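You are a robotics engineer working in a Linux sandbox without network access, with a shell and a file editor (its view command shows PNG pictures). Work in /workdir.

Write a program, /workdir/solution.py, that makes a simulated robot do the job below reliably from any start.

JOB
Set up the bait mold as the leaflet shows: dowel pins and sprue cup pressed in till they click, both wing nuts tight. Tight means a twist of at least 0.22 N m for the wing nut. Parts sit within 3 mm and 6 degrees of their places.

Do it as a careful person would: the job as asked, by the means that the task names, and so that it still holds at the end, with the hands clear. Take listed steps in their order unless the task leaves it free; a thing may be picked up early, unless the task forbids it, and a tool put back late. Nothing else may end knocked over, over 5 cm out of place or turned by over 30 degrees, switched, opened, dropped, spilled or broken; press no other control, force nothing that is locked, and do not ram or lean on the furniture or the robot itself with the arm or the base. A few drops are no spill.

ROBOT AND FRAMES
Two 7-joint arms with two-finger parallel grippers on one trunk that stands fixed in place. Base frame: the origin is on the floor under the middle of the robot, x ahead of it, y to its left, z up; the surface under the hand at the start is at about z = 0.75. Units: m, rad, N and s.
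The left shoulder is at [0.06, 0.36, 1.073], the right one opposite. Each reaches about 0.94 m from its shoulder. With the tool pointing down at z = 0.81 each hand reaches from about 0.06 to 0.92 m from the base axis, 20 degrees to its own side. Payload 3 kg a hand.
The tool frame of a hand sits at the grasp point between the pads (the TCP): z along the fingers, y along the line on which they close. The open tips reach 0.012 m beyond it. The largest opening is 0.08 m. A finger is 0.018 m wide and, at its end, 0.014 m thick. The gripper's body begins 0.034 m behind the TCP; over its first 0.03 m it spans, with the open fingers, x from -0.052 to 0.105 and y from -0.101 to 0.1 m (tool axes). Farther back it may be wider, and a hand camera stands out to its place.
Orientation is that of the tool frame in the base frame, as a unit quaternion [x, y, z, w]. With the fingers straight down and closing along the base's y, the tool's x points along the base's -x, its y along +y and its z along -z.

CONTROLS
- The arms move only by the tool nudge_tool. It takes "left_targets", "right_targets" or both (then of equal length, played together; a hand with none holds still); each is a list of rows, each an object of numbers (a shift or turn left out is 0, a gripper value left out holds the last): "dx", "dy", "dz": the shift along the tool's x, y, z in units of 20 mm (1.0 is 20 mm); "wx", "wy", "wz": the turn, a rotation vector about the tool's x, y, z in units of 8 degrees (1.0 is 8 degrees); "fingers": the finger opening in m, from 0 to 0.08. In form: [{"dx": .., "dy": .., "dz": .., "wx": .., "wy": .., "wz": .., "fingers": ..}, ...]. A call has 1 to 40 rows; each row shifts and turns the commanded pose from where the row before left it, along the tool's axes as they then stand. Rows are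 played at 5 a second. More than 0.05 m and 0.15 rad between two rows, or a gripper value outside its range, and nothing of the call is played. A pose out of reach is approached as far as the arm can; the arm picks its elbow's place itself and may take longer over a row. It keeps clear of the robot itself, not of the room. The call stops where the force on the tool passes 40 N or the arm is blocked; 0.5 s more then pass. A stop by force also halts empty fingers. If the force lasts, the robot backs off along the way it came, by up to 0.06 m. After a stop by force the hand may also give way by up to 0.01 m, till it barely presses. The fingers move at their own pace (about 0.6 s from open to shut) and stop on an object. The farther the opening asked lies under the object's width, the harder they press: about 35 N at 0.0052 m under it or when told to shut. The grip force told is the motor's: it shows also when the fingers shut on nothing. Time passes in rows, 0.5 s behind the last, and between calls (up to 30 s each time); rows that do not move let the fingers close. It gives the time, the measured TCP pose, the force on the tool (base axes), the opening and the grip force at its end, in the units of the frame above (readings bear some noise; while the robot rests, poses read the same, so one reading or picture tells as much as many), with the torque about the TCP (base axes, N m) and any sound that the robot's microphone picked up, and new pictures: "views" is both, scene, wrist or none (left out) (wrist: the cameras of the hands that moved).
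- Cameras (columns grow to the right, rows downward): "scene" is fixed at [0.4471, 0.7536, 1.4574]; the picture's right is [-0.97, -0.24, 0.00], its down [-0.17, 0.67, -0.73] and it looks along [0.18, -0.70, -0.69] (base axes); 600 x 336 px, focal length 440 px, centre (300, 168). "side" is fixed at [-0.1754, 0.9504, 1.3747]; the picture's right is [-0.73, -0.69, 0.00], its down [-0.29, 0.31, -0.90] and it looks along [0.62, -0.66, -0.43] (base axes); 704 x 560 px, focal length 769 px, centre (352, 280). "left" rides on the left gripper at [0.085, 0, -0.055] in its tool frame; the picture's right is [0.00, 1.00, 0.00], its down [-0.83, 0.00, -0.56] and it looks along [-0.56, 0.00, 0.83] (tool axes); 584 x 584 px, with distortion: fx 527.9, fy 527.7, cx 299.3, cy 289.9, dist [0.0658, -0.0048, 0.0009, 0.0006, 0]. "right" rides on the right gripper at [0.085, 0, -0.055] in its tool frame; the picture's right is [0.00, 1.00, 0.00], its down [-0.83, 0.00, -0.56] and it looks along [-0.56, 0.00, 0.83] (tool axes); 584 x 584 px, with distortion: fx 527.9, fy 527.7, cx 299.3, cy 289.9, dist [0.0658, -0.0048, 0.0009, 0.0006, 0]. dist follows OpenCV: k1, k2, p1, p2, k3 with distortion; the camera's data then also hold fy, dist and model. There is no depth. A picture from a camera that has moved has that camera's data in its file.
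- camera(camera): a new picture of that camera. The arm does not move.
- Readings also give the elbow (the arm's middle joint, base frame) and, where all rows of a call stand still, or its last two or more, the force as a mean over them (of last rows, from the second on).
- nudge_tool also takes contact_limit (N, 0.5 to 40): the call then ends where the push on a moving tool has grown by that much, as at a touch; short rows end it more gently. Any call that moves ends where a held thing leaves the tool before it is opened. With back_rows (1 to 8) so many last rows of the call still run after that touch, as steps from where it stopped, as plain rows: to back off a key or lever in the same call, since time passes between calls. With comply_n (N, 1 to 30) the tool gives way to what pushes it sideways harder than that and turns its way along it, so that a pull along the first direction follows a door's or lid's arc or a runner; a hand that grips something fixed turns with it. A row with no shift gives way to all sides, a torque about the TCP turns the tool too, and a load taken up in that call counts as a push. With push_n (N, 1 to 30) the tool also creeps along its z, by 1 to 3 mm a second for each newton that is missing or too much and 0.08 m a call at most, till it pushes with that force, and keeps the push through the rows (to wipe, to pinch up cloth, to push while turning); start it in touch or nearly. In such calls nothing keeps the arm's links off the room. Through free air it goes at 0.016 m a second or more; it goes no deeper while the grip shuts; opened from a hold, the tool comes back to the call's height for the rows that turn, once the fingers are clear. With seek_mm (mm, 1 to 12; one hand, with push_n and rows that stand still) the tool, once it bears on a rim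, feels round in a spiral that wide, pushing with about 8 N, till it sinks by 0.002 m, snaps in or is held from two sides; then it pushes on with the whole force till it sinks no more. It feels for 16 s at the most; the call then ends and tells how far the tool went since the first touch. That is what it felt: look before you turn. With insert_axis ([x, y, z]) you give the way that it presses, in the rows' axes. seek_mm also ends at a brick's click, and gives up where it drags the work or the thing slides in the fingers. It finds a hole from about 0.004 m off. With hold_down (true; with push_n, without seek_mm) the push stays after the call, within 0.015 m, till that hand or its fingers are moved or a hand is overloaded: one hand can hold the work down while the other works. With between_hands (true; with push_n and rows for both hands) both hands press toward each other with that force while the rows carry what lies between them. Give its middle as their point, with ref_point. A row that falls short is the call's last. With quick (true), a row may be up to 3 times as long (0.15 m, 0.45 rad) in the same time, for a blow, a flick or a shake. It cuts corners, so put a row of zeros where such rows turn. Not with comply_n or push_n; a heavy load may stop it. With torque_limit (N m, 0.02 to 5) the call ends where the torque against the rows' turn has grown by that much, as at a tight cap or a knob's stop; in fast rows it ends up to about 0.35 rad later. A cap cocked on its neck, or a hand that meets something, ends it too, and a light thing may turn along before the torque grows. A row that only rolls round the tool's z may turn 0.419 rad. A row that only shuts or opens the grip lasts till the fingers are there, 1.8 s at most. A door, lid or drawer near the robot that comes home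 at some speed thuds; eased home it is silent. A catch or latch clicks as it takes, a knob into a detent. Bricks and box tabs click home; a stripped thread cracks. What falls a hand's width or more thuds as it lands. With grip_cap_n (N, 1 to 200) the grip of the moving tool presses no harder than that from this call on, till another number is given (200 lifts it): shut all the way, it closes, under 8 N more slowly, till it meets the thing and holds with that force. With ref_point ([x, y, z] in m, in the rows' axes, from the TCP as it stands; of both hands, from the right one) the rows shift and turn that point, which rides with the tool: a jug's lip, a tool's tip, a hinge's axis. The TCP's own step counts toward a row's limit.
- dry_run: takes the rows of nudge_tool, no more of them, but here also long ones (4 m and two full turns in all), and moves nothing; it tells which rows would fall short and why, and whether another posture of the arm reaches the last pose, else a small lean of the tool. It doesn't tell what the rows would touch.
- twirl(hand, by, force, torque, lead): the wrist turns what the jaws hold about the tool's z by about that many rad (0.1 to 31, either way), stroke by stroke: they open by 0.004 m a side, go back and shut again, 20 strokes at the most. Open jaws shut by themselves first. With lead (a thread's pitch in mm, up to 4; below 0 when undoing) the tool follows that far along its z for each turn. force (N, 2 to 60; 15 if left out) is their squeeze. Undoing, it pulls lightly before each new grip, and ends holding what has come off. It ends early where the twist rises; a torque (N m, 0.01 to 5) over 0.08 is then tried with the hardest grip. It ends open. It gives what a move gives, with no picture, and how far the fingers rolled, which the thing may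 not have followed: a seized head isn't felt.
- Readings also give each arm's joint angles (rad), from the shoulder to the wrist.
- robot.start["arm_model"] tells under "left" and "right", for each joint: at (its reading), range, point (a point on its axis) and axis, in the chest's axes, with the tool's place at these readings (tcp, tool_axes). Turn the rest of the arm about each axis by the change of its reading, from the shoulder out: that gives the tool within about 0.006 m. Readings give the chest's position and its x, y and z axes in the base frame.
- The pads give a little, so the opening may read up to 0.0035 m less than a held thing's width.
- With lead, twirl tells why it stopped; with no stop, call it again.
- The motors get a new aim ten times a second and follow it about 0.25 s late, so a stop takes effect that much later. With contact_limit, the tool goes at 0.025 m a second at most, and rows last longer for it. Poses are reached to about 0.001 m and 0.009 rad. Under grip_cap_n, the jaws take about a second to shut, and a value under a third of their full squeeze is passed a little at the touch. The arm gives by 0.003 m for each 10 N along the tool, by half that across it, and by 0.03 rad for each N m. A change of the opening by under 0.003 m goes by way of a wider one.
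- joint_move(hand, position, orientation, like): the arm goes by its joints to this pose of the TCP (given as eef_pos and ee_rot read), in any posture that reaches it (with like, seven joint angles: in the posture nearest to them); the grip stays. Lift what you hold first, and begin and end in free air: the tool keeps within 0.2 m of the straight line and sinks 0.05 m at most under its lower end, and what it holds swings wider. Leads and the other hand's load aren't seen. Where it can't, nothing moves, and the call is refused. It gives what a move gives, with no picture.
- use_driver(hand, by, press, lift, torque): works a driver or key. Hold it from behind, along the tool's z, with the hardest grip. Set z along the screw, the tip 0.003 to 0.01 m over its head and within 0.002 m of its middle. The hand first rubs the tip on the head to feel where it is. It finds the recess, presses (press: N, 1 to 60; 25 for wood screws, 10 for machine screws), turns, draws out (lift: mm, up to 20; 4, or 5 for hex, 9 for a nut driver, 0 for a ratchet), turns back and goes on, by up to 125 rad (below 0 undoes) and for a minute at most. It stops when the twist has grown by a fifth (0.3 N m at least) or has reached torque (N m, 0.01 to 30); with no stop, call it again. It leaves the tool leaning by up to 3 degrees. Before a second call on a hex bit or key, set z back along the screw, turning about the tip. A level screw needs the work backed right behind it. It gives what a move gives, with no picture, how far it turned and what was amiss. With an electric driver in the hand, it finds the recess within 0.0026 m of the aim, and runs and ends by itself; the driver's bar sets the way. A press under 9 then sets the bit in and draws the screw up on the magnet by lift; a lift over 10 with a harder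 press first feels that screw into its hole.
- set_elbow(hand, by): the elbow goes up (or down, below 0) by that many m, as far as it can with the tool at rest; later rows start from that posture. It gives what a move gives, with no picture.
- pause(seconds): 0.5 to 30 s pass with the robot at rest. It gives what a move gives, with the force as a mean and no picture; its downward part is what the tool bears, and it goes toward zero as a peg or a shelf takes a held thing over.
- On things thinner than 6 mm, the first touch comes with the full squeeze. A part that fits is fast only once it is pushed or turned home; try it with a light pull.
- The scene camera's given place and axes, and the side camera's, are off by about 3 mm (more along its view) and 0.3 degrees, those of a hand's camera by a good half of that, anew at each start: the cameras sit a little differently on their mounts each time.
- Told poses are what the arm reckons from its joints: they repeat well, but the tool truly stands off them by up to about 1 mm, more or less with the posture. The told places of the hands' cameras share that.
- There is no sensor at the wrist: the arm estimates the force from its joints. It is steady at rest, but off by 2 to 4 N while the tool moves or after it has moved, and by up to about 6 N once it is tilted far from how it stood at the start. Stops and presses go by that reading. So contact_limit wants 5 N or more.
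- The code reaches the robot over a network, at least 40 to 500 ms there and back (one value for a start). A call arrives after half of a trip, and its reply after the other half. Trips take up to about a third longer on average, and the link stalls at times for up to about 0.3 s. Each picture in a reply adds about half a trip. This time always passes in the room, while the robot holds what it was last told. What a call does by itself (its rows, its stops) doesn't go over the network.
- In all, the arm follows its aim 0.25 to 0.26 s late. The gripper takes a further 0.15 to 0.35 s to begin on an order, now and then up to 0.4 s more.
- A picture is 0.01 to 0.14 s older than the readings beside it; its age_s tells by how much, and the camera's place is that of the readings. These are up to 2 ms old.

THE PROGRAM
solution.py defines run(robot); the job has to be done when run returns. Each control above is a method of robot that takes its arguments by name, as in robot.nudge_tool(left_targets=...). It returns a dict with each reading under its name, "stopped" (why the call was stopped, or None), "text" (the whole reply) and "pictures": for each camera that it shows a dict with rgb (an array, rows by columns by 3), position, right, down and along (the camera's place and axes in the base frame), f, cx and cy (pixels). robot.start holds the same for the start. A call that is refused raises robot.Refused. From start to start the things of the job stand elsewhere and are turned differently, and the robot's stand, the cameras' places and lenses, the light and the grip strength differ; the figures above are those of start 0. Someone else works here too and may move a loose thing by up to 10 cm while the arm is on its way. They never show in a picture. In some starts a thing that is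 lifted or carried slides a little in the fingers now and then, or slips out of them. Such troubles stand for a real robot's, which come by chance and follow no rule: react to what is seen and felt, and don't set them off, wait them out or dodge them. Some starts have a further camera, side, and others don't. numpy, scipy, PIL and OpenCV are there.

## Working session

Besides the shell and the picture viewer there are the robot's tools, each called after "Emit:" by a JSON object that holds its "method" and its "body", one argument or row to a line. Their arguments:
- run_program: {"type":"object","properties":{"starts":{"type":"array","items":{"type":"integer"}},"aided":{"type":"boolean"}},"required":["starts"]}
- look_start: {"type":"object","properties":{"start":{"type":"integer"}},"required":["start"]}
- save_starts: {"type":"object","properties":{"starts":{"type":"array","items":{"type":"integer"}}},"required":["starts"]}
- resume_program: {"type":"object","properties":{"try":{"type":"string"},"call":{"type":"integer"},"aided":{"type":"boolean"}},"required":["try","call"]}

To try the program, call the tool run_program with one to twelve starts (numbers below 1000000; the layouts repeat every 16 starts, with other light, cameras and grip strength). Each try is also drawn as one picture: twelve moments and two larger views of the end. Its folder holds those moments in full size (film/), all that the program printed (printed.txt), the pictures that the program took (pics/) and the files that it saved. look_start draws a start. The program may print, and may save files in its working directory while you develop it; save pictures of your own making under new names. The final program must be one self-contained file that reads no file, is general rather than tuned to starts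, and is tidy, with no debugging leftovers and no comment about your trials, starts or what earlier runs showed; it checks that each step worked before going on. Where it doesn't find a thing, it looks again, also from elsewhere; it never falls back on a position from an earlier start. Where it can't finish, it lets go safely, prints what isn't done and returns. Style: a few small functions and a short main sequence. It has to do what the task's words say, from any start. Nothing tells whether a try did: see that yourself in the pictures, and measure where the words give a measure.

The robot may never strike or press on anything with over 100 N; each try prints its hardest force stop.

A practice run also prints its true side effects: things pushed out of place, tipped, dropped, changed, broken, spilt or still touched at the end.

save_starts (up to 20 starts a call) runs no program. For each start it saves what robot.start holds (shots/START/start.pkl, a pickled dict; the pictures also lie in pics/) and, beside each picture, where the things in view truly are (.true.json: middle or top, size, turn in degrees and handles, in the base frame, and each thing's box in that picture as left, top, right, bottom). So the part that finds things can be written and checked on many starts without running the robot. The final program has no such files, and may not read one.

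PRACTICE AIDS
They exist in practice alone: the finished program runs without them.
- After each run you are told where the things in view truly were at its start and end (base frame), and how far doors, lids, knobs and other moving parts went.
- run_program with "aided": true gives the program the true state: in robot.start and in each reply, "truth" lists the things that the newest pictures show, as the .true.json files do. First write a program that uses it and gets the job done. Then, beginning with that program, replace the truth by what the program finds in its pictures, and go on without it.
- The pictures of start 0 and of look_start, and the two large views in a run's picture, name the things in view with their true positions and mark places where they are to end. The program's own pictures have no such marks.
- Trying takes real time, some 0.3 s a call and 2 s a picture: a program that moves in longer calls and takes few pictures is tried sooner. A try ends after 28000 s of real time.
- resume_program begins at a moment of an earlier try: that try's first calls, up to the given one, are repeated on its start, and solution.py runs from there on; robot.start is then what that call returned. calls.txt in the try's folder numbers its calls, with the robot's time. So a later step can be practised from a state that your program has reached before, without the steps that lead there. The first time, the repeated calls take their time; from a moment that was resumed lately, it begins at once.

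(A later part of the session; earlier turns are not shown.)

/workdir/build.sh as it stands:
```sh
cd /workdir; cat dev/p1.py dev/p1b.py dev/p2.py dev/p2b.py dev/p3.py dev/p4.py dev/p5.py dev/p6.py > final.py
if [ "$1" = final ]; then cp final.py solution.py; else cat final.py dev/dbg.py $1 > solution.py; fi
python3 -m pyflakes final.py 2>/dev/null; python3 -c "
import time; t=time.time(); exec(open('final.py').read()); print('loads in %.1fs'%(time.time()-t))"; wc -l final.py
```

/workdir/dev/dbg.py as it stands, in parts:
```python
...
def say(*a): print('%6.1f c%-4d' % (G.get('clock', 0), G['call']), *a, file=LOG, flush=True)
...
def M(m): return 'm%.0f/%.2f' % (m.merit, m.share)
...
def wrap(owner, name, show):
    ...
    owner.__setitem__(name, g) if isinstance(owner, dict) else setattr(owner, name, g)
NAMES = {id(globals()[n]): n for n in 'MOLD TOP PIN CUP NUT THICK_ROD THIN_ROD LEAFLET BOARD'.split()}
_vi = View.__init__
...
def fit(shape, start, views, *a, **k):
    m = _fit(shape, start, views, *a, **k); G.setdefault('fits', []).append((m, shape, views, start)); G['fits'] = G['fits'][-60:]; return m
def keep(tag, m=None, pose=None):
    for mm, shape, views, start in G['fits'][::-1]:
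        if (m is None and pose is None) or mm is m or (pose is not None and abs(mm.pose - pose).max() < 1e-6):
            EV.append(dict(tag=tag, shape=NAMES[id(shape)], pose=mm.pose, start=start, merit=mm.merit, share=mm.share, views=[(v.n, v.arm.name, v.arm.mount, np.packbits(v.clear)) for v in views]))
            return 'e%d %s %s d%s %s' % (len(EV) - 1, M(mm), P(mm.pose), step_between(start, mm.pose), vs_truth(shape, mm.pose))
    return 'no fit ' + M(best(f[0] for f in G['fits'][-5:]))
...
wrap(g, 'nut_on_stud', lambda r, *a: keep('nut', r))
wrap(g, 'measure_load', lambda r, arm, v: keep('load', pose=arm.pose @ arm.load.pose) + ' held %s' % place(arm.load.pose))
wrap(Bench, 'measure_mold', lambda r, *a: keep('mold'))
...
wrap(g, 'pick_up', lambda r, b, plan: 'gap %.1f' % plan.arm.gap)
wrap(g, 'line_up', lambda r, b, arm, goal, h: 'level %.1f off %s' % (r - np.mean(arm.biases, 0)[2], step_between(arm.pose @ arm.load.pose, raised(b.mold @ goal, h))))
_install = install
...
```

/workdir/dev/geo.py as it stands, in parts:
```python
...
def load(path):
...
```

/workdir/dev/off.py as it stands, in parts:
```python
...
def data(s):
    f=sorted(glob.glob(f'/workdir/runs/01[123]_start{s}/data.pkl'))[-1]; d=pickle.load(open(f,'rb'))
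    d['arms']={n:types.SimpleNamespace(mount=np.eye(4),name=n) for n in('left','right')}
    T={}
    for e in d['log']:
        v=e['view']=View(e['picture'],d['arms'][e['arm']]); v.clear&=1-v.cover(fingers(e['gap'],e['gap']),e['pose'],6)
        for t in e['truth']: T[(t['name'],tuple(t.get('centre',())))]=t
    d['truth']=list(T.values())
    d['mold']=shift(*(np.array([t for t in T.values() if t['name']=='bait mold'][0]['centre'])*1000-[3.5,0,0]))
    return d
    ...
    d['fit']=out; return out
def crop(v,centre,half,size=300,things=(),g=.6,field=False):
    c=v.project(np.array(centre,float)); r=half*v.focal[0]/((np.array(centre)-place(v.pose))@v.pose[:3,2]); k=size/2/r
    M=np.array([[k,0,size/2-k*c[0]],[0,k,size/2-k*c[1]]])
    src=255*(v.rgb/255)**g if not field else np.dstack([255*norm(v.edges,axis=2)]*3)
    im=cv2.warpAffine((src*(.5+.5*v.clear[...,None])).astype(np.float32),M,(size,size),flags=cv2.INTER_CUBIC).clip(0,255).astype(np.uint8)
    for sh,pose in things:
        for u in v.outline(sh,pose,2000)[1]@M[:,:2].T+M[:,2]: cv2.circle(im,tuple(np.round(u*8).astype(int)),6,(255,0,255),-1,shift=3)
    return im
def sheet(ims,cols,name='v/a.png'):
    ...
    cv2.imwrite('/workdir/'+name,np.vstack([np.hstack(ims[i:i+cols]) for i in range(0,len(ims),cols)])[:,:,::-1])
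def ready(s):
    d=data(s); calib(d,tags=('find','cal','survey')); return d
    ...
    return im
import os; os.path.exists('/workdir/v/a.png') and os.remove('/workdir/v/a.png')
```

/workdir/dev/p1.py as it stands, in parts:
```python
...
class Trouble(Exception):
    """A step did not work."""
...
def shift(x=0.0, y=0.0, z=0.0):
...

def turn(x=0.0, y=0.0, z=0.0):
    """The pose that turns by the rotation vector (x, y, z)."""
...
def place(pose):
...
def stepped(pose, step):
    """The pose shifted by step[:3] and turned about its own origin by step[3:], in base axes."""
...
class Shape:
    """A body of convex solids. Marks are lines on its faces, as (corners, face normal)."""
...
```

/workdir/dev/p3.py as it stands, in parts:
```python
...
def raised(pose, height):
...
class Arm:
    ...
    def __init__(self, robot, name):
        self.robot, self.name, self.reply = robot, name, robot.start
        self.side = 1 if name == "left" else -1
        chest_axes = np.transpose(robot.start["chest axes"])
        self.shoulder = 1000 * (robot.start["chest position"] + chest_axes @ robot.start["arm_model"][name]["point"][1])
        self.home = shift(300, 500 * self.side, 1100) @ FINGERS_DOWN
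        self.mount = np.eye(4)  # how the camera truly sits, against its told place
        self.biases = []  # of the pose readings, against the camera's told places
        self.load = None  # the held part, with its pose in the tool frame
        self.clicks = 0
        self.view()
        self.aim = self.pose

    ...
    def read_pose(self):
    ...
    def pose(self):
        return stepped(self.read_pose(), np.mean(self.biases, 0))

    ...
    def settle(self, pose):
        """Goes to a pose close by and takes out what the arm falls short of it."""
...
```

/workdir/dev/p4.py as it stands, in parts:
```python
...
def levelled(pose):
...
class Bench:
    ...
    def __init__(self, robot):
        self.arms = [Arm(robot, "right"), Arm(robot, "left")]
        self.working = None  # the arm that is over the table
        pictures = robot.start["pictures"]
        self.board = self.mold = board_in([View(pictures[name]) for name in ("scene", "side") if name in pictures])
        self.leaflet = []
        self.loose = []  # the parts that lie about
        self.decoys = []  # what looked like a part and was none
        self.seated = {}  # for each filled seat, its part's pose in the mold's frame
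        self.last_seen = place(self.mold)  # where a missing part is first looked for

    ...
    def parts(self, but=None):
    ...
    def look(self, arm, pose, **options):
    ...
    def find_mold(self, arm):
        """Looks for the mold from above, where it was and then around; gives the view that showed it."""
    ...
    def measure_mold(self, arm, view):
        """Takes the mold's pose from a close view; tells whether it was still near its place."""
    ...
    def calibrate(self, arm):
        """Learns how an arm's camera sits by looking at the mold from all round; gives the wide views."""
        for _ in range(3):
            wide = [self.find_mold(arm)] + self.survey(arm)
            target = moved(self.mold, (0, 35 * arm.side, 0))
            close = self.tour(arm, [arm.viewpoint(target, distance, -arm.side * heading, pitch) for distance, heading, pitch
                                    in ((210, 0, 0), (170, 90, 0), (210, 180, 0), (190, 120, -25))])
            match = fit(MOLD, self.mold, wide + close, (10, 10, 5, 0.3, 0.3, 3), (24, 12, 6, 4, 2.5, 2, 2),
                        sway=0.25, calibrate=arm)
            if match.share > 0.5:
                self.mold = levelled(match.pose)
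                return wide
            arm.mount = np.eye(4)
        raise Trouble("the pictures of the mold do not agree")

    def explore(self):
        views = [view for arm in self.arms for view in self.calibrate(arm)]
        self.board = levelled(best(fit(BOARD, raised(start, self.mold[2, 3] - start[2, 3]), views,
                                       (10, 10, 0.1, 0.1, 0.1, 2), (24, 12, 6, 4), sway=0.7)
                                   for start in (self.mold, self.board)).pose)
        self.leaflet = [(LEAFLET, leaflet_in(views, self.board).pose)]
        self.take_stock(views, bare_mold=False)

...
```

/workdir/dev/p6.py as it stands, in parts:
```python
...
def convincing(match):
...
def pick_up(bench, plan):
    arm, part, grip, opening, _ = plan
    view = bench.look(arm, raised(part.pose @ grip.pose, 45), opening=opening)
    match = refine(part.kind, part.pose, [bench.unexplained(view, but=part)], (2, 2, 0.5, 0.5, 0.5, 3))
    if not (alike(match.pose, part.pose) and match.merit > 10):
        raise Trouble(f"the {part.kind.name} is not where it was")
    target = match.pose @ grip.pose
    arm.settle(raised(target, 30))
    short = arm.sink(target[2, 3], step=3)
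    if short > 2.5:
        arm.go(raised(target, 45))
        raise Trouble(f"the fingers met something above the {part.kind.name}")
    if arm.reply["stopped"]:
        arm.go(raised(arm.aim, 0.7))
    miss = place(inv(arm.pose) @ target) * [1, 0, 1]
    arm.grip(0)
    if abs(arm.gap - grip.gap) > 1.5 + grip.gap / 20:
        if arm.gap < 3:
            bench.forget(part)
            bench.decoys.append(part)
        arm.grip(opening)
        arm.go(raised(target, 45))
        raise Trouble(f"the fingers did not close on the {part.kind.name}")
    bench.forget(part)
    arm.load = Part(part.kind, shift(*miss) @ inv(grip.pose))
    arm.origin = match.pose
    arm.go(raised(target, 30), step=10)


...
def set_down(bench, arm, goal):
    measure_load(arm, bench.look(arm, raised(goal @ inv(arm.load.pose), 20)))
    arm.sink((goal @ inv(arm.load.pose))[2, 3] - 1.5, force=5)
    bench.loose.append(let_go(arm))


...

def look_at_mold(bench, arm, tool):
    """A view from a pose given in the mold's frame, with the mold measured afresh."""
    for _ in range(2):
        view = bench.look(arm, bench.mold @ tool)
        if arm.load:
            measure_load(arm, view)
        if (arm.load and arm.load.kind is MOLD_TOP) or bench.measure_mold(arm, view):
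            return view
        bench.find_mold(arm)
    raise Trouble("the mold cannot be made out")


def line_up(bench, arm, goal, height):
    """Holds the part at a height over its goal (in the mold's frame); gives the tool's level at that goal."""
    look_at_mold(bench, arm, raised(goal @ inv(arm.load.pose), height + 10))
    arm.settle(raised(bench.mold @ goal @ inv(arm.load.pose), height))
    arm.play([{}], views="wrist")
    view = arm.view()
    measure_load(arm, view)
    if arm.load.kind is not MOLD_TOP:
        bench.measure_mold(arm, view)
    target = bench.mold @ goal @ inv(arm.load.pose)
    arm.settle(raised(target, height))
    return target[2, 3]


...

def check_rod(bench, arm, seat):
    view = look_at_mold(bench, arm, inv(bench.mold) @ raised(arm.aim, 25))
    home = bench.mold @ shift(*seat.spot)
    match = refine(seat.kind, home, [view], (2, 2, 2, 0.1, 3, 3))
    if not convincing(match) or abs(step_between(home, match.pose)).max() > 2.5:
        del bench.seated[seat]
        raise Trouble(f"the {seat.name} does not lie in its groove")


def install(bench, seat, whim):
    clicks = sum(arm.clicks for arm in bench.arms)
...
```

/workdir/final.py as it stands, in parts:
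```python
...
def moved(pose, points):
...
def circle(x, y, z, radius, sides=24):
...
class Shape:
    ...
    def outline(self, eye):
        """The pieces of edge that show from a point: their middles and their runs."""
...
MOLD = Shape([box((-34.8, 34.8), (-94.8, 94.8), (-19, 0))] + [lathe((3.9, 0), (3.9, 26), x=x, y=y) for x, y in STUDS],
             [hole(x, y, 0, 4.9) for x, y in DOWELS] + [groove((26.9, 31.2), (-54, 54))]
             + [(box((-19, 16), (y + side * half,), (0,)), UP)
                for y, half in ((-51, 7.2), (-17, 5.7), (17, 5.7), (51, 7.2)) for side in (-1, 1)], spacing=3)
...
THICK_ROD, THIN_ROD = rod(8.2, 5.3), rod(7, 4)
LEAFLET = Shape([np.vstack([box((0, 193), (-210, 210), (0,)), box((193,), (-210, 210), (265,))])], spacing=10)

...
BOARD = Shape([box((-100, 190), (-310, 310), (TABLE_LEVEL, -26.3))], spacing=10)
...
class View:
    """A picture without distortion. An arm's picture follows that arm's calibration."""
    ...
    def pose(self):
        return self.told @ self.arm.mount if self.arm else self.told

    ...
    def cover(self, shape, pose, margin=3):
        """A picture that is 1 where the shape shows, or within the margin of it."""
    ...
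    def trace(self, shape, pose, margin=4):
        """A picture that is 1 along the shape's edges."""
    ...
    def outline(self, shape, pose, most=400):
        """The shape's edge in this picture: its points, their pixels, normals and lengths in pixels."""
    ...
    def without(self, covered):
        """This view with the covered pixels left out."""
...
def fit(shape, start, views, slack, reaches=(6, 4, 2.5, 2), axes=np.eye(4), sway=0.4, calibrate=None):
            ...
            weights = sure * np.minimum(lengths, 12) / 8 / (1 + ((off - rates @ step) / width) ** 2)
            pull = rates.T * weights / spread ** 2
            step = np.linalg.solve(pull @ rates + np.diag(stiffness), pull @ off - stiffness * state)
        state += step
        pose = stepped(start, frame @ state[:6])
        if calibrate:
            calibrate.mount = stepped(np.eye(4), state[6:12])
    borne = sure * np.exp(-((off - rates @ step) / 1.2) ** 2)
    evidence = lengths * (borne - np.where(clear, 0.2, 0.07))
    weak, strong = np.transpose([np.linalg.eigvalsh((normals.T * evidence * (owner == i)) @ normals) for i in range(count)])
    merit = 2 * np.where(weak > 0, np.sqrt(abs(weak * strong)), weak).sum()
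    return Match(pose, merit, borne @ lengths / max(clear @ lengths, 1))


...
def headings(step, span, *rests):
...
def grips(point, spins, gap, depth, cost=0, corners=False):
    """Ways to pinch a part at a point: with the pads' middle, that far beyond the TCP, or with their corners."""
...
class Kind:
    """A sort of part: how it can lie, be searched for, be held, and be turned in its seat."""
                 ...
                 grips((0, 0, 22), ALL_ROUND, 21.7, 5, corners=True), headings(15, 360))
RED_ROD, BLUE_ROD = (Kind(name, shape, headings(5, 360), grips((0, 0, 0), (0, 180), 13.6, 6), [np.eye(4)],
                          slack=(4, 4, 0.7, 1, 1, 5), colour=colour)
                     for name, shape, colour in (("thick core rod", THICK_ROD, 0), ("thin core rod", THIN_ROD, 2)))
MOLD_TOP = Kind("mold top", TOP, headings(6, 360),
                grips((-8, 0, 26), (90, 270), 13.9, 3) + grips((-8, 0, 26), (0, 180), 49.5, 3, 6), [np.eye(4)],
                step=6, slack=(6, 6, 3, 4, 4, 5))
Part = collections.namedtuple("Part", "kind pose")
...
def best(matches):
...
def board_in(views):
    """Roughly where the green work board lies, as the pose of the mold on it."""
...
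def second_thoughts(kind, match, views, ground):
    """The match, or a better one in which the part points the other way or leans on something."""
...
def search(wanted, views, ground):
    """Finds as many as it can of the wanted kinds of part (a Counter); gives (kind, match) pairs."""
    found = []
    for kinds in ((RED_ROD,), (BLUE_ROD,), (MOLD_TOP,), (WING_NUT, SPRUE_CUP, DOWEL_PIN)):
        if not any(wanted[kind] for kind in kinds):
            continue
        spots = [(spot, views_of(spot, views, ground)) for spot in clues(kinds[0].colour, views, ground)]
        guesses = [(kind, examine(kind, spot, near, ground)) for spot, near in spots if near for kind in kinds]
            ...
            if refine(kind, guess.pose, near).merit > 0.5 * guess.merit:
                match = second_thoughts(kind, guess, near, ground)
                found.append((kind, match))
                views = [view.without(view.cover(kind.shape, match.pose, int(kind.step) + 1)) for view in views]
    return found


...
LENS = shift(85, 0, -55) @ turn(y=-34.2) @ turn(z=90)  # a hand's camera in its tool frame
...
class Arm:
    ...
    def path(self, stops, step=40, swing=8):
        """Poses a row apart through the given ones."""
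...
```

```bash
cd /workdir; cut -c1-230 runs/014_start9/log.txt | head -95; ls runs/014_start9/pics | head -5
```

```text
   7.4 c2    mold_in e0 m1121/0.71 [586.4  -0.5 786.2] t0 y-0 d[ 1.4 -0.5 -0.1  0.  -0.  -0.1] vs t mold [-4.6 -0.5  3.7] t0 
  36.9 c10   calibrate right e1 m9821/0.76 [586.9   0.3 786. ] t0 y0 d[ 0.5  0.9 -0.2  0.1  0.1  0.1] vs t mold [-4.1  0.3  3.5] t0 mount [ 0.5 -0.1  0.8 -0.1  0.1 -0.1] 
  47.1 c12   mold_in e2 m1174/0.74 [588.4   4.7 782.6] t0 y0 d[ 1.5 -0.7 -3.4  0.3  0.   0.2] vs t mold [-2.6  4.6  0.1] t0 
  73.6 c19   calibrate left e3 m9434/0.77 [587.8   1.2 785.1] t0 y0 d[-0.6 -3.4  2.5 -0.   0.1 -0.1] vs t mold [-3.2  1.2  2.6] t0 mount [-1.5 -0.2 -2.2 -0.1 -0.3 -0. ] 
  73.6 c19   search 
        thick core rod m153/0.51 [558.3 235.3 776.5] t1 y0
        thick core rod m142/0.48 [558.5 191.3 776.3] t1 y-0
        thin core rod m75/0.41 [558.4 279.  774.1] t0 y-0
        thin core rod m97/0.34 [558.4 147.  775.5] t24 y-4
        mold top m2527/0.69 [727.7   0.9 766.6] t0 y0
        wing nut m616/0.53 [ 580.3 -159.6  759. ] t0 y61
        sprue cup m536/0.71 [ 660.7 -145.8  758.7] t1 y-1
        dowel pin m274/0.69 [456.3  15.8 761.4] t0 y-1
        wing nut m191/0.63 [ 684.2 -299.6  758.8] t0 y68
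        dowel pin m165/0.68 [ 588.4 -325.   761.3] t0 y-0 (39s)
  73.6 c19   explore board [587.2   0.4 785.1] t0 y0 leaflet [859.5  62.9 749.9] t0 y13 (45s)
  73.6 c19   ===== right dowel pin
 109.0 c20   second_thoughts dowel pin 1v e4 m87/0.57 [457.1  16.1 761.3] t0 y0 d[0.8 0.3 0.  0.1 0.5 0.4] vs el pin [ 0.1  1.1 -0.7] t0 
 109.0 c22   choose dowel pin -> left gap 8 open 26 pick lean 0 head -60; put lean 0 head -60 goal [610.9 -78.7 789.6] t0 y0 
 114.6 c23   refine e5 m154/0.68 [457.   16.  761.5] t0 y1 d[-0.2 -0.1  0.2 -0.5 -0.4  0.5] vs el pin [-0.   1.  -0.5] t0
 123.0 c30       l {'contact_limit': 6} z777.6 F [0.3, -0.8, -0.5] Tz 0.18 gap 0.0261  
 125.7 c32   pick_up gap 8.7 
 129.3 c33   measure_load e6 m39/0.51 [611.1 -80.  811.8] t1 y0 d[ 0.2 -0.9 -0.3  0.5  1.   0. ] vs el pin [ 1.1  0.  -1.2] t1 held [-0.4 -0.2 16.1] 
 129.3 c33   measure_mold e7 m462/0.73 [588.1   1.2 785.4] t0 y-0 d[ 0.3 -0.   0.3 -0.1  0.1 -0.1] vs t mold [-2.9  1.2  2.9] t0 
 132.3 c36   measure_load e8 m68/0.54 [609.7 -76.2 801.1] t12 y1 d[-0.2  0.4 -0.8  3.5  2.6  0.9] vs el pin [-0.3  2.8 -1.9] t1 held [ 2.3 -0.3 16.8] 
 132.3 c36   measure_mold e9 m-661/0.70 [588.2   1.1 785. ] t0 y-0 d[ 0.1 -0.  -0.4 -0.1  0.2 -0.1] vs t mold [-2.8  1.2  2.5] t0 
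 133.6 c37   line_up level 806.7 off [-0.2  0.1  0.7 -0.2 -0.1  0.1] 
 135.9 c38       l {'contact_limit': 7} z813.1 F [-0.9, -0.8, 1.4] Tz 0.03 gap 0.0087  stopped in row 8 (left hand): the force on the tool changed by as much
 141.5 c39       l {'push_n': 9, 'seek_mm': 3, 'insert_axis': [0.224, -0.023, 0.974]} z806.7 F [-1.7, -1.2, 1.2] Tz 0.23 gap 0.0087  stopped in row 10 (left hand): it sank and bears again, or is held fro
 142.7 c40       l {'contact_limit': 7} z806.7 F [-2.3, -1.0, 3.0] Tz 0.22 gap 0.0087  
 148.8 c43   measure_mold e10 m780/0.79 [587.5   1.  785.3] t0 y-0 d[-0.7 -0.1  0.3  0.1  0.1  0.1] vs t mold [-3.5  1.   2.8] t0 
 159.9 c50       l {'contact_limit': 15} z809.7 F [-1.2, -0.2, 14.2] Tz 0.1 gap 0.0 snap 
 161.4 c51   ===== left dowel pin
 170.6 c53   second_thoughts dowel pin 1v e11 m90/0.58 [ 589.2 -324.5  761.3] t0 y-0 d[ 0.8  0.5  0.  -0.1  0.1 -0. ] vs el pin [ 0.2  0.5 -0.7] t0 
 170.6 c55   choose dowel pin -> right gap 8 open 26 pick lean 0 head 45; put lean 0 head 60 goal [610.5  81.  789.8] t0 y15 
 175.8 c56   refine e12 m51/0.51 [ 588.7 -323.8  761.5] t0 y0 d[-0.5  0.7  0.2  0.5  0.   0.1] vs el pin [-0.3  1.2 -0.5] t0
 185.6 c64       r {'contact_limit': 6} z777.5 F [-0.1, 0.5, -0.3] Tz 0.13 gap 0.0266  
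 188.4 c66   pick_up gap 8.7 
 193.2 c67   measure_load e13 m31/0.56 [611.7  82.3 810.6] t2 y15 d[ 0.9  1.2 -0.6 -1.4  0.7 -0. ] vs el pin [ 0.7  2.3 -1.4] t0 held [-1.4 -0.2 16.4] 
 193.2 c67   measure_mold e14 m-172/0.72 [587.1   0.3 786. ] t0 y-0 d[-0.4 -0.7  0.7  0.   0.1 -0.1] vs t mold [-3.9  0.3  3.5] t0 
 197.1 c71   measure_load e15 m65/0.55 [609.4  78.8 799.8] t5 y15 d[-1.  -1.2 -2.5 -4.   2.7 -0.3] vs el pin [-0.6  0.8 -4.2] t2 held [ 0.2  0.1 18.9] 
 197.1 c71   measure_mold e16 m-2343/0.70 [587.    0.3 786.1] t0 y-0 d[-0.1 -0.   0.1  0.1  0.1  0.1] vs t mold [-4.   0.3  3.6] t0 
 203.9 c78   line_up level 809.7 off [ 0.7 -0.3 -0.2  0.  -0.4 -0.2] 
 206.6 c79       r {'contact_limit': 7} z809.0 F [-2.1, -2.3, 2.3] Tz 0.11 gap 0.0087  
 212.1 c82   measure_mold e17 m523/0.73 [586.8   0.2 786.2] t0 y-0 d[-0.2 -0.2  0.1  0.   0.1 -0.1] vs t mold [-4.2  0.2  3.7] t0 
 224.8 c91       r {'contact_limit': 15} z809.7 F [0.2, 2.5, 10.0] Tz 0.05 gap 0.0 snap 
 226.4 c92   ===== right thin core rod
 236.2 c94   second_thoughts thin core rod 1v e18 m116/0.54 [559.  147.5 774. ] t0 y-0 d[ 0.5  0.5 -0.7  0.   0.4 -0.1] vs re rod [-0.   1.4 -2.2] t0 
 240.8 c95   second_thoughts thin core rod 2v e19 m178/0.43 [558.8 147.1 774.1] t0 y0 d[ 0.4  0.1 -0.5 -0.  -0.1  0.2] vs re rod [-0.2  1.2 -1.8] t0 
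 240.8 c97   choose thin core rod -> left gap 14 open 23 pick lean 5 head 0; put lean 5 head -0 goal [537.5 -16.7 786.2] t0 y-0 
 246.6 c98   refine e20 m146/0.47 [560.5 147.6 773.3] t1 y-1 d[ 1.7  0.5 -0.8  0.  -0.8 -0.8] vs re rod [ 1.5  1.3 -2.2] t0
 256.1 c106      l {'contact_limit': 6} z779.6 F [0.8, -0.9, 2.2] Tz 0.09 gap 0.0229  
 259.0 c108  pick_up gap 13.3 
 262.1 c109  measure_load no fit m-41/0.49 held [-0.2  0.   6. ] 
 262.1 c109  measure_mold e21 m-4/0.45 [589.3  -0.1 787.1] t0 y0 d[ 2.5 -0.2  0.9 -0.   0.   0.2] vs t mold [-1.7 -0.1  4.6] t0 
 269.8 c117  measure_load no fit m-22/0.78 held [-0.2  0.   6. ] 
 269.8 c117  measure_mold e22 m-137/0.52 [589.8   0.1 786.8] t0 y0 d[ 0.6  0.2 -0.4  0.  -0.  -0. ] vs t mold [-1.2  0.1  4.3] t0 
 273.7 c121  line_up level 793.0 off [ 0.  -0.2  0.2  0.1 -0.1  0. ] 
 276.2 c122      l {'contact_limit': 7} z791.2 F [1.3, -1.0, -1.0] Tz 0.11 gap 0.0133  
 281.2 c125  measure_mold e23 m697/0.61 [587.5   1.3 785.1] t0 y0 d[-2.3  1.2 -1.7  0.1 -0.  -0. ] vs t mold [-3.5  1.3  2.6] t0 
 281.2 c125  refine e24 m219/0.54 [540.8 -16.2 781.7] t2 y0 d[ 2.6 -0.5 -3.4  0.  -1.7  0.2] vs re rod [ 1.8  1.9 -3.5] t0
 281.2 c125  TROUBLE the right thin core rod does not lie in its groove
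 281.2 c125  ===== right thin core rod
 285.0 c126  second_thoughts thin core rod 1v e25 m158/0.58 [559.5 279.3 773.4] t1 y-0 d[ 1.2  0.3 -1.2  0.  -0.9 -0.2] vs re rod [ 0.5  1.2 -2.1] t0 
 285.0 c128  choose thin core rod -> left gap 14 open 23 pick lean 36 head 180; put lean 35 head -180 goal [538.2 -15.7 785.1] t0 y0 
 292.9 c129  refine e26 m171/0.49 [559.  279.  774.2] t1 y0 d[-0.5 -0.3  0.7 -0.   0.2  0.4] vs re rod [-0.   1.1 -1.5] t0
 301.7 c136      l {'contact_limit': 6} z779.6 F [-0.3, 0.0, 0.2] Tz 0.28 gap 0.0223  
 304.5 c138  pick_up gap 13.7 
 308.4 c139  measure_load e27 m323/0.64 [538.6 -16.8 806.8] t1 y0 d[ 0.4  0.1  1.  -0.1  0.7  0.1] vs re rod [ 0.6  1.4 -0.7] t2 held [ 0.4 -0.1  5.3] 
 308.4 c139  measure_mold e28 m1559/0.83 [587.9   1.5 785.1] t0 y-0 d[ 0.3  0.1 -0.   0.1  0.3 -0. ] vs t mold [-3.1  1.5  2.6] t0 
 316.1 c147  measure_load e29 m228/0.47 [537.8 -15.9 799.6] t3 y-0 d[-0.  -0.2  2.9 -0.  -3.7 -0.1] vs re rod [0.8 1.  0.3] t5 held [2.  0.  2.9] 
 316.1 c147  measure_mold e30 m1567/0.84 [588.    1.3 785.1] t0 y-0 d[ 0.1 -0.1  0.1  0.1  0.3 -0. ] vs t mold [-3.   1.3  2.6] t0 
 322.8 c154  line_up level 786.9 off [-0.8 -0.3  0.5  0.1  0.3  0.1] 
 323.7 c155      l {'contact_limit': 7} z798.0 F [-2.7, -0.3, 4.5] Tz 0.07 gap 0.0137  stopped in row 1 (left hand): the force on the tool changed by as much
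 340.8 c156      l {'push_n': 9, 'seek_mm': 3, 'insert_axis': [-0.535, 0.001, 0.845]} z797.2 F [-0.1, -1.2, 9.0] Tz 0.0 gap 0.0137  
 342.4 c157      l {'contact_limit': 7} z796.9 F [-2.2, -1.3, 2.9] Tz 0.06 gap 0.0137  stopped in row 4 (left hand): the force on the tool changed by as much
 345.6 c159  measure_load e31 m355/0.64 [539.1 -15.6 806.2] t15 y-1 d[-0.7 -0.  -0.3  0.  -7.5 -0.3] vs re rod [ 0.2  1.1 -0.2] t15 held [1.6 0.1 2.5] 
 345.6 c159  measure_mold e32 m1277/0.80 [588.2   1.2 785.3] t0 y-0 d[ 0.2 -0.2  0.2  0.   0.2 -0. ] vs t mold [-2.8  1.1  2.8] t0 
 353.5 c167  measure_load e33 m305/0.57 [538.  -16.  797.2] t8 y0 d[ 0.   0.3  1.1 -0.1 -8.1  0.3] vs re rod [ 0.7  1.3 -0.8] t8 held [ 1.9 -0.2  1.5] 
 353.5 c167  measure_mold e34 m760/0.81 [588.1   1.2 785.4] t0 y-0 d[-0.1  0.1  0.1 -0.  -0.2  0. ] vs t mold [-2.9  1.2  2.9] t0 
 360.4 c174  line_up level 786.8 off [-0.3  0.1  0.1  0.1  0.3 -0.1] 
 361.7 c175      l {'contact_limit': 7} z797.9 F [-1.1, -0.8, 2.4] Tz 0.25 gap 0.0135  stopped in row 3 (left hand): the force on the tool changed by as much
 378.0 c176      l {'push_n': 9, 'seek_mm': 3, 'insert_axis': [-0.142, 0.008, 0.99]} z790.0 F [-1.7, -4.0, 2.7] Tz -0.07 gap 0.0135  
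 379.6 c177      l {'contact_limit': 7} z787.0 F [-3.8, -5.5, 6.7] Tz -0.07 gap 0.0135  
 385.3 c180  measure_mold e35 m705/0.87 [588.4   1.3 785.3] t0 y-0 d[ 0.3  0.  -0.   0.1 -0.1 -0. ] vs t mold [-2.7  1.3  2.8] t0 
 385.3 c180  refine e36 m200/0.47 [541.2 -16.2 787.6] t4 y-0 d[ 2.2 -0.5  2.3  0.  -4.  -0.1] vs re rod [1.1 1.7 3.6] t30
 385.3 c180  TROUBLE the right thin core rod does not lie in its groove
 385.3 c180  ===== right thin core rod
 402.6 c183  search  
 402.6 c183  search  
 428.4 c191  search  
 428.4 c191  second_thoughts thin core rod 3v e37 m72/0.40 [537.9 -16.4 791. ] t1 y1 d[ 1.2  0.7 -1.2  0.  -1.3  1.1] vs re rod [-2.1  2.1  5.7] t30 
 428.4 c191  search 
        thin core rod m72/0.40 [537.9 -16.4 791. ] t1 y1 
 433.4 c192  second_thoughts thin core rod 1v e38 m72/0.48 [536.6 -17.2 791.5] t1 y0 d[ 3.7  1.7 -0.3  0.  -1.1 -4.9] vs re rod [-3.4  0.9  6.1] t30 
000_left.json
000_left.png
000_right.json
000_right.png
000_scene.json
```

```bash
cd /workdir; cat runs/014_start9/pics/002_*.json | head -c 700; ls runs/014_start9/pics | sed -n 5,16p; cat > dev/ev.py <<'EOF'
import pickle,glob,sys,time,types,json,os
exec(open('/workdir/final.py').read())
np.set_printoptions(suppress=True,linewidth=200,precision=2)
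src=open('/workdir/dev/off.py').read(); exec(src[src.index('def crop'):src.index('def ready')])
os.path.exists('/workdir/v/a.png') and os.remove('/workdir/v/a.png')
def rundir(r): return '/workdir/runs/%03d_start%s'%(int(r.split('_')[0]),r.split('_')[1])
def pic(r,n,name):
    f=sorted(x for x in glob.glob(rundir(r)+'/pics/*.png') if not os.path.basename(x).startswith('000'))[n-1]
    p=json.load(open(f[:-4]+'.json')); p['rgb']=cv2.imread(f)[:,:,::-1]; return p
def event(r,i):
    e=dict(pickle.load(open(rundir(r)+'/ev.pkl','rb'))[i]); V=[]
    for n,name,mount,clear in e['views']:
        v=View(pic(r,n,name),types.SimpleNamespace(mount=mount,name=name)); v.clear=np.unpackbits(clear)[:584*584].reshape(584,584); V.append(v)
    e['V']=V; e['S']=globals()[e['shape']]; e['tool']=V[-1].told@inv(LENS); return e
def shown(e,v=None,size=400,pose=None,half=None,g=.6):
    pose=e['pose'] if pose is None else pose; S=e['S']; c=moved(pose,(S.corners.min(0)+S.corners.max(0))/2)
    return crop(v or e['V'][-1],c,half or np.ptp(S.corners,axis=0).max()*.75,size,[(S,pose)],g)
if __name__=='__main__' and len(sys.argv)>2 and sys.argv[0].endswith('ev.py'):
    ims=[]
    for a in sys.argv[1:]:
        if '_' in a: r=a; continue
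        e=event(r,int(a.rstrip('aw')))
        for v in (e['V'] if 'a' in a else e['V'][-1:]):
            if 'w' in a:
                im=(255*(v.rgb/255)**.6*(.5+.5*v.clear[...,None])).astype(np.uint8)
                for u in v.outline(e['S'],e['pose'],2000)[1]: cv2.circle(im,tuple(np.clip(np.round(u),-9,999).astype(int)),1,(255,0,255),-1)
                im=cv2.resize(im,(400,400),interpolation=cv2.INTER_AREA)
            else: im=shown(e,v)
            cv2.putText(im,r+' e'+a,(3,14),0,.5,(255,255,0)); ims.append(im)
    sheet(ims,min(4,len(ims)))
EOF
python3 dev/ev.py 14_9 6 8 13 15 20 21w 24 27
```

```text
{"position": [0.4492, 0.0003, 1.0868], "right": [0.0036, 1.0, 0.0007], "down": [0.9114, -0.0036, 0.4115], "along": [0.4115, -0.0008, -0.9114], "f": 527.9, "cx": 299.3, "cy": 289.9, "fy": 527.7, "dist": [0.0658, -0.0048, 0.0009, 0.0006, 0], "model": "radial", "age_s": 0.045}000_scene.json
000_scene.png
000_side.json
000_side.png
002_right.json
002_right.png
004_right.json
004_right.png
005_right.json
005_right.png
007_right.json
007_right.png
```

View /workdir/v/a.png

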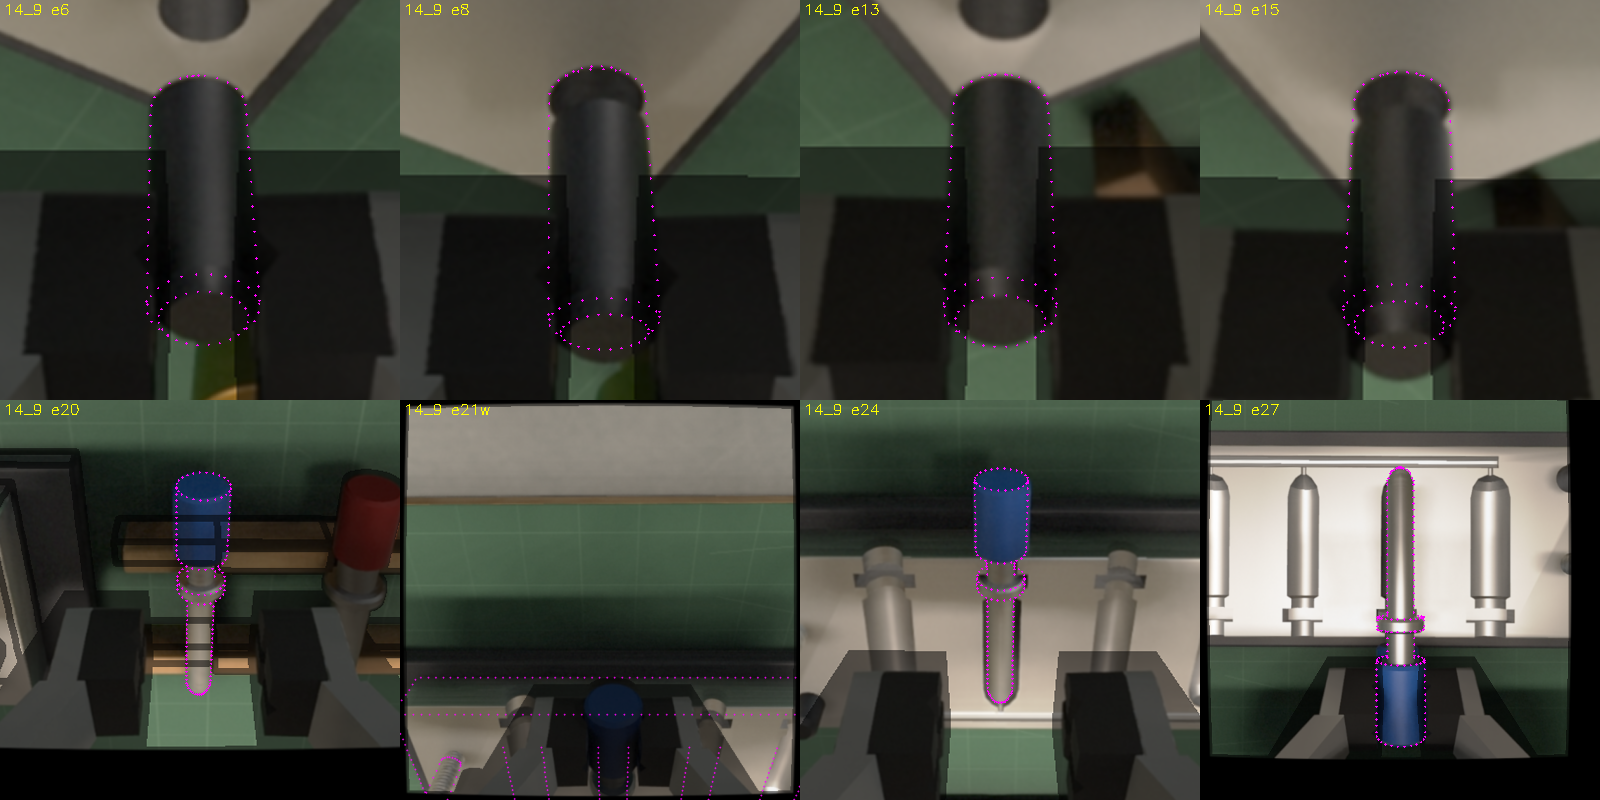

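```bash
cd /workdir; cat > dev/sub.py <<'EOF'
def sub(f,a,b):
    f='/workdir/dev/'+f+'.py'; s=open(f).read(); assert s.count(a)==1,(f,a[:60],s.count(a)); open(f,'w').write(s.replace(a,b))
def redo(f,name,new):
    """replace a top-level or method definition"""
    import re
    f='/workdir/dev/'+f+'.py'; s=open(f).read(); m=re.search(r'^( *)(def|class) %s\b'%name,s,re.M); assert m,(f,name)
    ind=len(m.group(1)); e=re.compile(r'\n\n+ {0,%d}\S'%ind).search(s,m.end())
    end=e.start() if e else len(s.rstrip('\n'))
    new=new.strip('\n')
    open(f,'w').write(s[:m.start()]+new+s[end:] if new else s[:m.start()].rstrip('\n')+s[end:])
EOF
python3 - <<'EOF'
exec(open('/workdir/dev/sub.py').read())
sub('p2',"evidence = lengths * (borne - np.where(clear, 0.2, 0.07))","evidence = np.where(clear, lengths * (borne - 0.2), -0.07 * np.minimum(lengths, 3))")
sub('p2',"return self.told @ self.arm.mount if self.arm else self.told","return shift(z=self.arm.sag) @ self.told @ self.arm.mount if self.arm else self.told")
sub('p3',"        self.biases = []","        self.sag = 0  # how much higher this arm is than it reckons, taking the first arm as true\n        self.biases = []")
sub('p3',"return stepped(self.read_pose(), np.mean(self.biases, 0))","return raised(stepped(self.read_pose(), np.mean(self.biases, 0)), self.sag)")
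sub('p4',"""            if match.share > 0.5:
                self.mold = levelled(match.pose)
                return wide""","""            if match.share > 0.5:
                arm.sag = 0 if arm is self.arms[0] else self.board[2, 3] - match.pose[2, 3]
                self.mold = raised(levelled(match.pose), arm.sag)
                self.board[2, 3] = self.mold[2, 3]
                return wide""")
sub('p4',"self.board = self.mold = board_in([View(pictures[name]) for name in (\"scene\", \"side\") if name in pictures])","self.board = board_in([View(pictures[name]) for name in (\"scene\", \"side\") if name in pictures])\n        self.mold = self.board.copy()")
sub('p4',"""best(fit(BOARD, raised(start, self.mold[2, 3] - start[2, 3]), views,
                                       (10, 10, 0.1, 0.1, 0.1, 2), (24, 12, 6, 4), sway=0.7)
""","""best(fit(BOARD, start, views, (10, 10, 0.02, 0.02, 0.02, 2), (24, 12, 6, 4), sway=0.7)
""")
sub('p2b',"""RED_ROD, BLUE_ROD = (Kind(name, shape, headings(5, 360), grips((0, 0, 0), (0, 180), 13.6, 6), [np.eye(4)],
                          slack=(4, 4, 0.7, 1, 1, 5), colour=colour)
                     for name, shape, colour in (("thick core rod", THICK_ROD, 0), ("thin core rod", THIN_ROD, 2)))""",
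"""ROD_GRIPS = grips((-2.5, 0, 0), (180,), 13.6, 6.5) + grips((-2.5, 0, 0), (0,), 13.6, 6.5, 15)
RED_ROD = Kind("thick core rod", THICK_ROD, headings(5, 360), ROD_GRIPS, [np.eye(4)], colour=0)
BLUE_ROD = Kind("thin core rod", THIN_ROD, headings(5, 360), ROD_GRIPS, [np.eye(4)], colour=2)""")
sub('p2b',"""                match = second_thoughts(kind, guess, near, ground)
                found.append((kind, match))
                views = [view.without(view.cover(kind.shape, match.pose, int(kind.step) + 1)) for view in views]""",
"""                found.append((kind, guess))
                views = [view.without(view.cover(kind.shape, guess.pose, int(kind.step) + 2)) for view in views]""")
redo('p6','measure_load','''
def measure_load(bench, arm, view):
    """Takes from a view how the part sits in the fingers, where it may have slid or turned."""
    kind, held = arm.load
    views = [view.without(sum(view.trace(*thing) for thing in [(MOLD, bench.mold)] + bench.parts()))]
    steady = fit(kind.shape, arm.pose @ held, views, (0.5, 0.2, 0.7, 0.3, 0.7, 1.5), (8, 5, 4, 3, 2.5), arm.pose, 0.02)
    slid = best(fit(kind.shape, arm.pose @ turn(y=angle) @ held, views, (1.5, 0.3, 4, 1, 4, 3), (24, 8, 5, 4, 3, 2.5),
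                    arm.pose, 0.02) for angle in (0, -10, 10, -20, 20))
    match = slid if slid.merit > 1.3 * max(steady.merit, 0) + 20 else steady
    if match.merit > 10:
        arm.load = Part(kind, inv(arm.pose) @ match.pose)
''')
sub('p6',"measure_load(arm, bench.look(","measure_load(bench, arm, bench.look(")
redo('p6','look_at_mold','''
def look_at_mold(bench, arm, tool):
    """A view from a pose given in the mold's frame, with the mold measured afresh unless the held top hides it."""
    for _ in range(2):
        view = bench.look(arm, bench.mold @ tool)
        if (arm.load and arm.load.kind is MOLD_TOP) or bench.measure_mold(arm, view):
            return view
        bench.find_mold(arm)
    raise Trouble("the mold cannot be made out")
''')
redo('p6','line_up','''
def line_up(bench, arm, goal, height):
    """Holds the part at a height over its goal (in the mold's frame); gives the tool's level at that goal."""
    measure_load(bench, arm, look_at_mold(bench, arm, raised(goal @ inv(arm.load.pose), height + 12)))
    target = bench.mold @ goal @ inv(arm.load.pose)
    arm.settle(raised(target, height))
    return target[2, 3]
''')
sub('p6',"(2, 2, 0.5, 0.5, 0.5, 3))","(2, 2, 0.1, 0.2, 0.2, 3))")
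redo('p6','check_rod','''
def check_rod(bench, arm, seat):
    view = look_at_mold(bench, arm, inv(bench.mold) @ raised(arm.aim, 25))
    home = bench.mold @ shift(*seat.spot)
    match = fit(ROD_HANDLE, home, [view], (1, 1, 0.3, 0.1, 0.5, 1), (12, 5, 4, 3, 2.5), sway=0.02)
    if not convincing(match) or norm(place(match.pose) - place(home)) > 1.8:
        del bench.seated[seat]
        bench.loose.append(Part(seat.kind, home))
        raise Trouble(f"the {seat.name} does not lie in its groove")
''')
sub('p1b',"LEAFLET = Shape(","ROD_HANDLE = Shape(THIN_ROD.solids[:1])\nLEAFLET = Shape(")
sub('dbg',"wrap(g, 'measure_load', lambda r, arm, v: keep('load', pose=arm.pose @ arm.load.pose) + ' held %s' % place(arm.load.pose))",
"wrap(g, 'measure_load', lambda r, b, arm, v: keep('load', pose=arm.pose @ arm.load.pose) + ' held %s steady %s slid %s' % (place(arm.load.pose), M(G['fits'][-6][0]), M(best(f[0] for f in G['fits'][-5:]))))")
sub('dbg',"THIN_ROD LEAFLET","THIN_ROD ROD_HANDLE LEAFLET")
sub('dbg',"G['fits'] = G['fits'][-60:]; return m","G['fits'] = G['fits'][-60:]\n    if shape is ROD_HANDLE: say('handle', keep('handle', m))\n    return m")
sub('dbg',"r - np.mean(arm.biases, 0)[2]","r - np.mean(arm.biases, 0)[2] - arm.sag")
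sub('ev',"mount=mount,name=name","mount=mount,name=name,sag=(sag+[0])[0]")
sub('ev',"for n,name,mount,clear in","for n,name,mount,clear,*sag in")
sub('dbg',"np.packbits(v.clear))","np.packbits(v.clear), v.arm.sag)")
sub('off',"mount=np.eye(4),name=n","mount=np.eye(4),name=n,sag=0")
EOF
bash build.sh
```

```text
loads in 1.1s
1325 final.py
```

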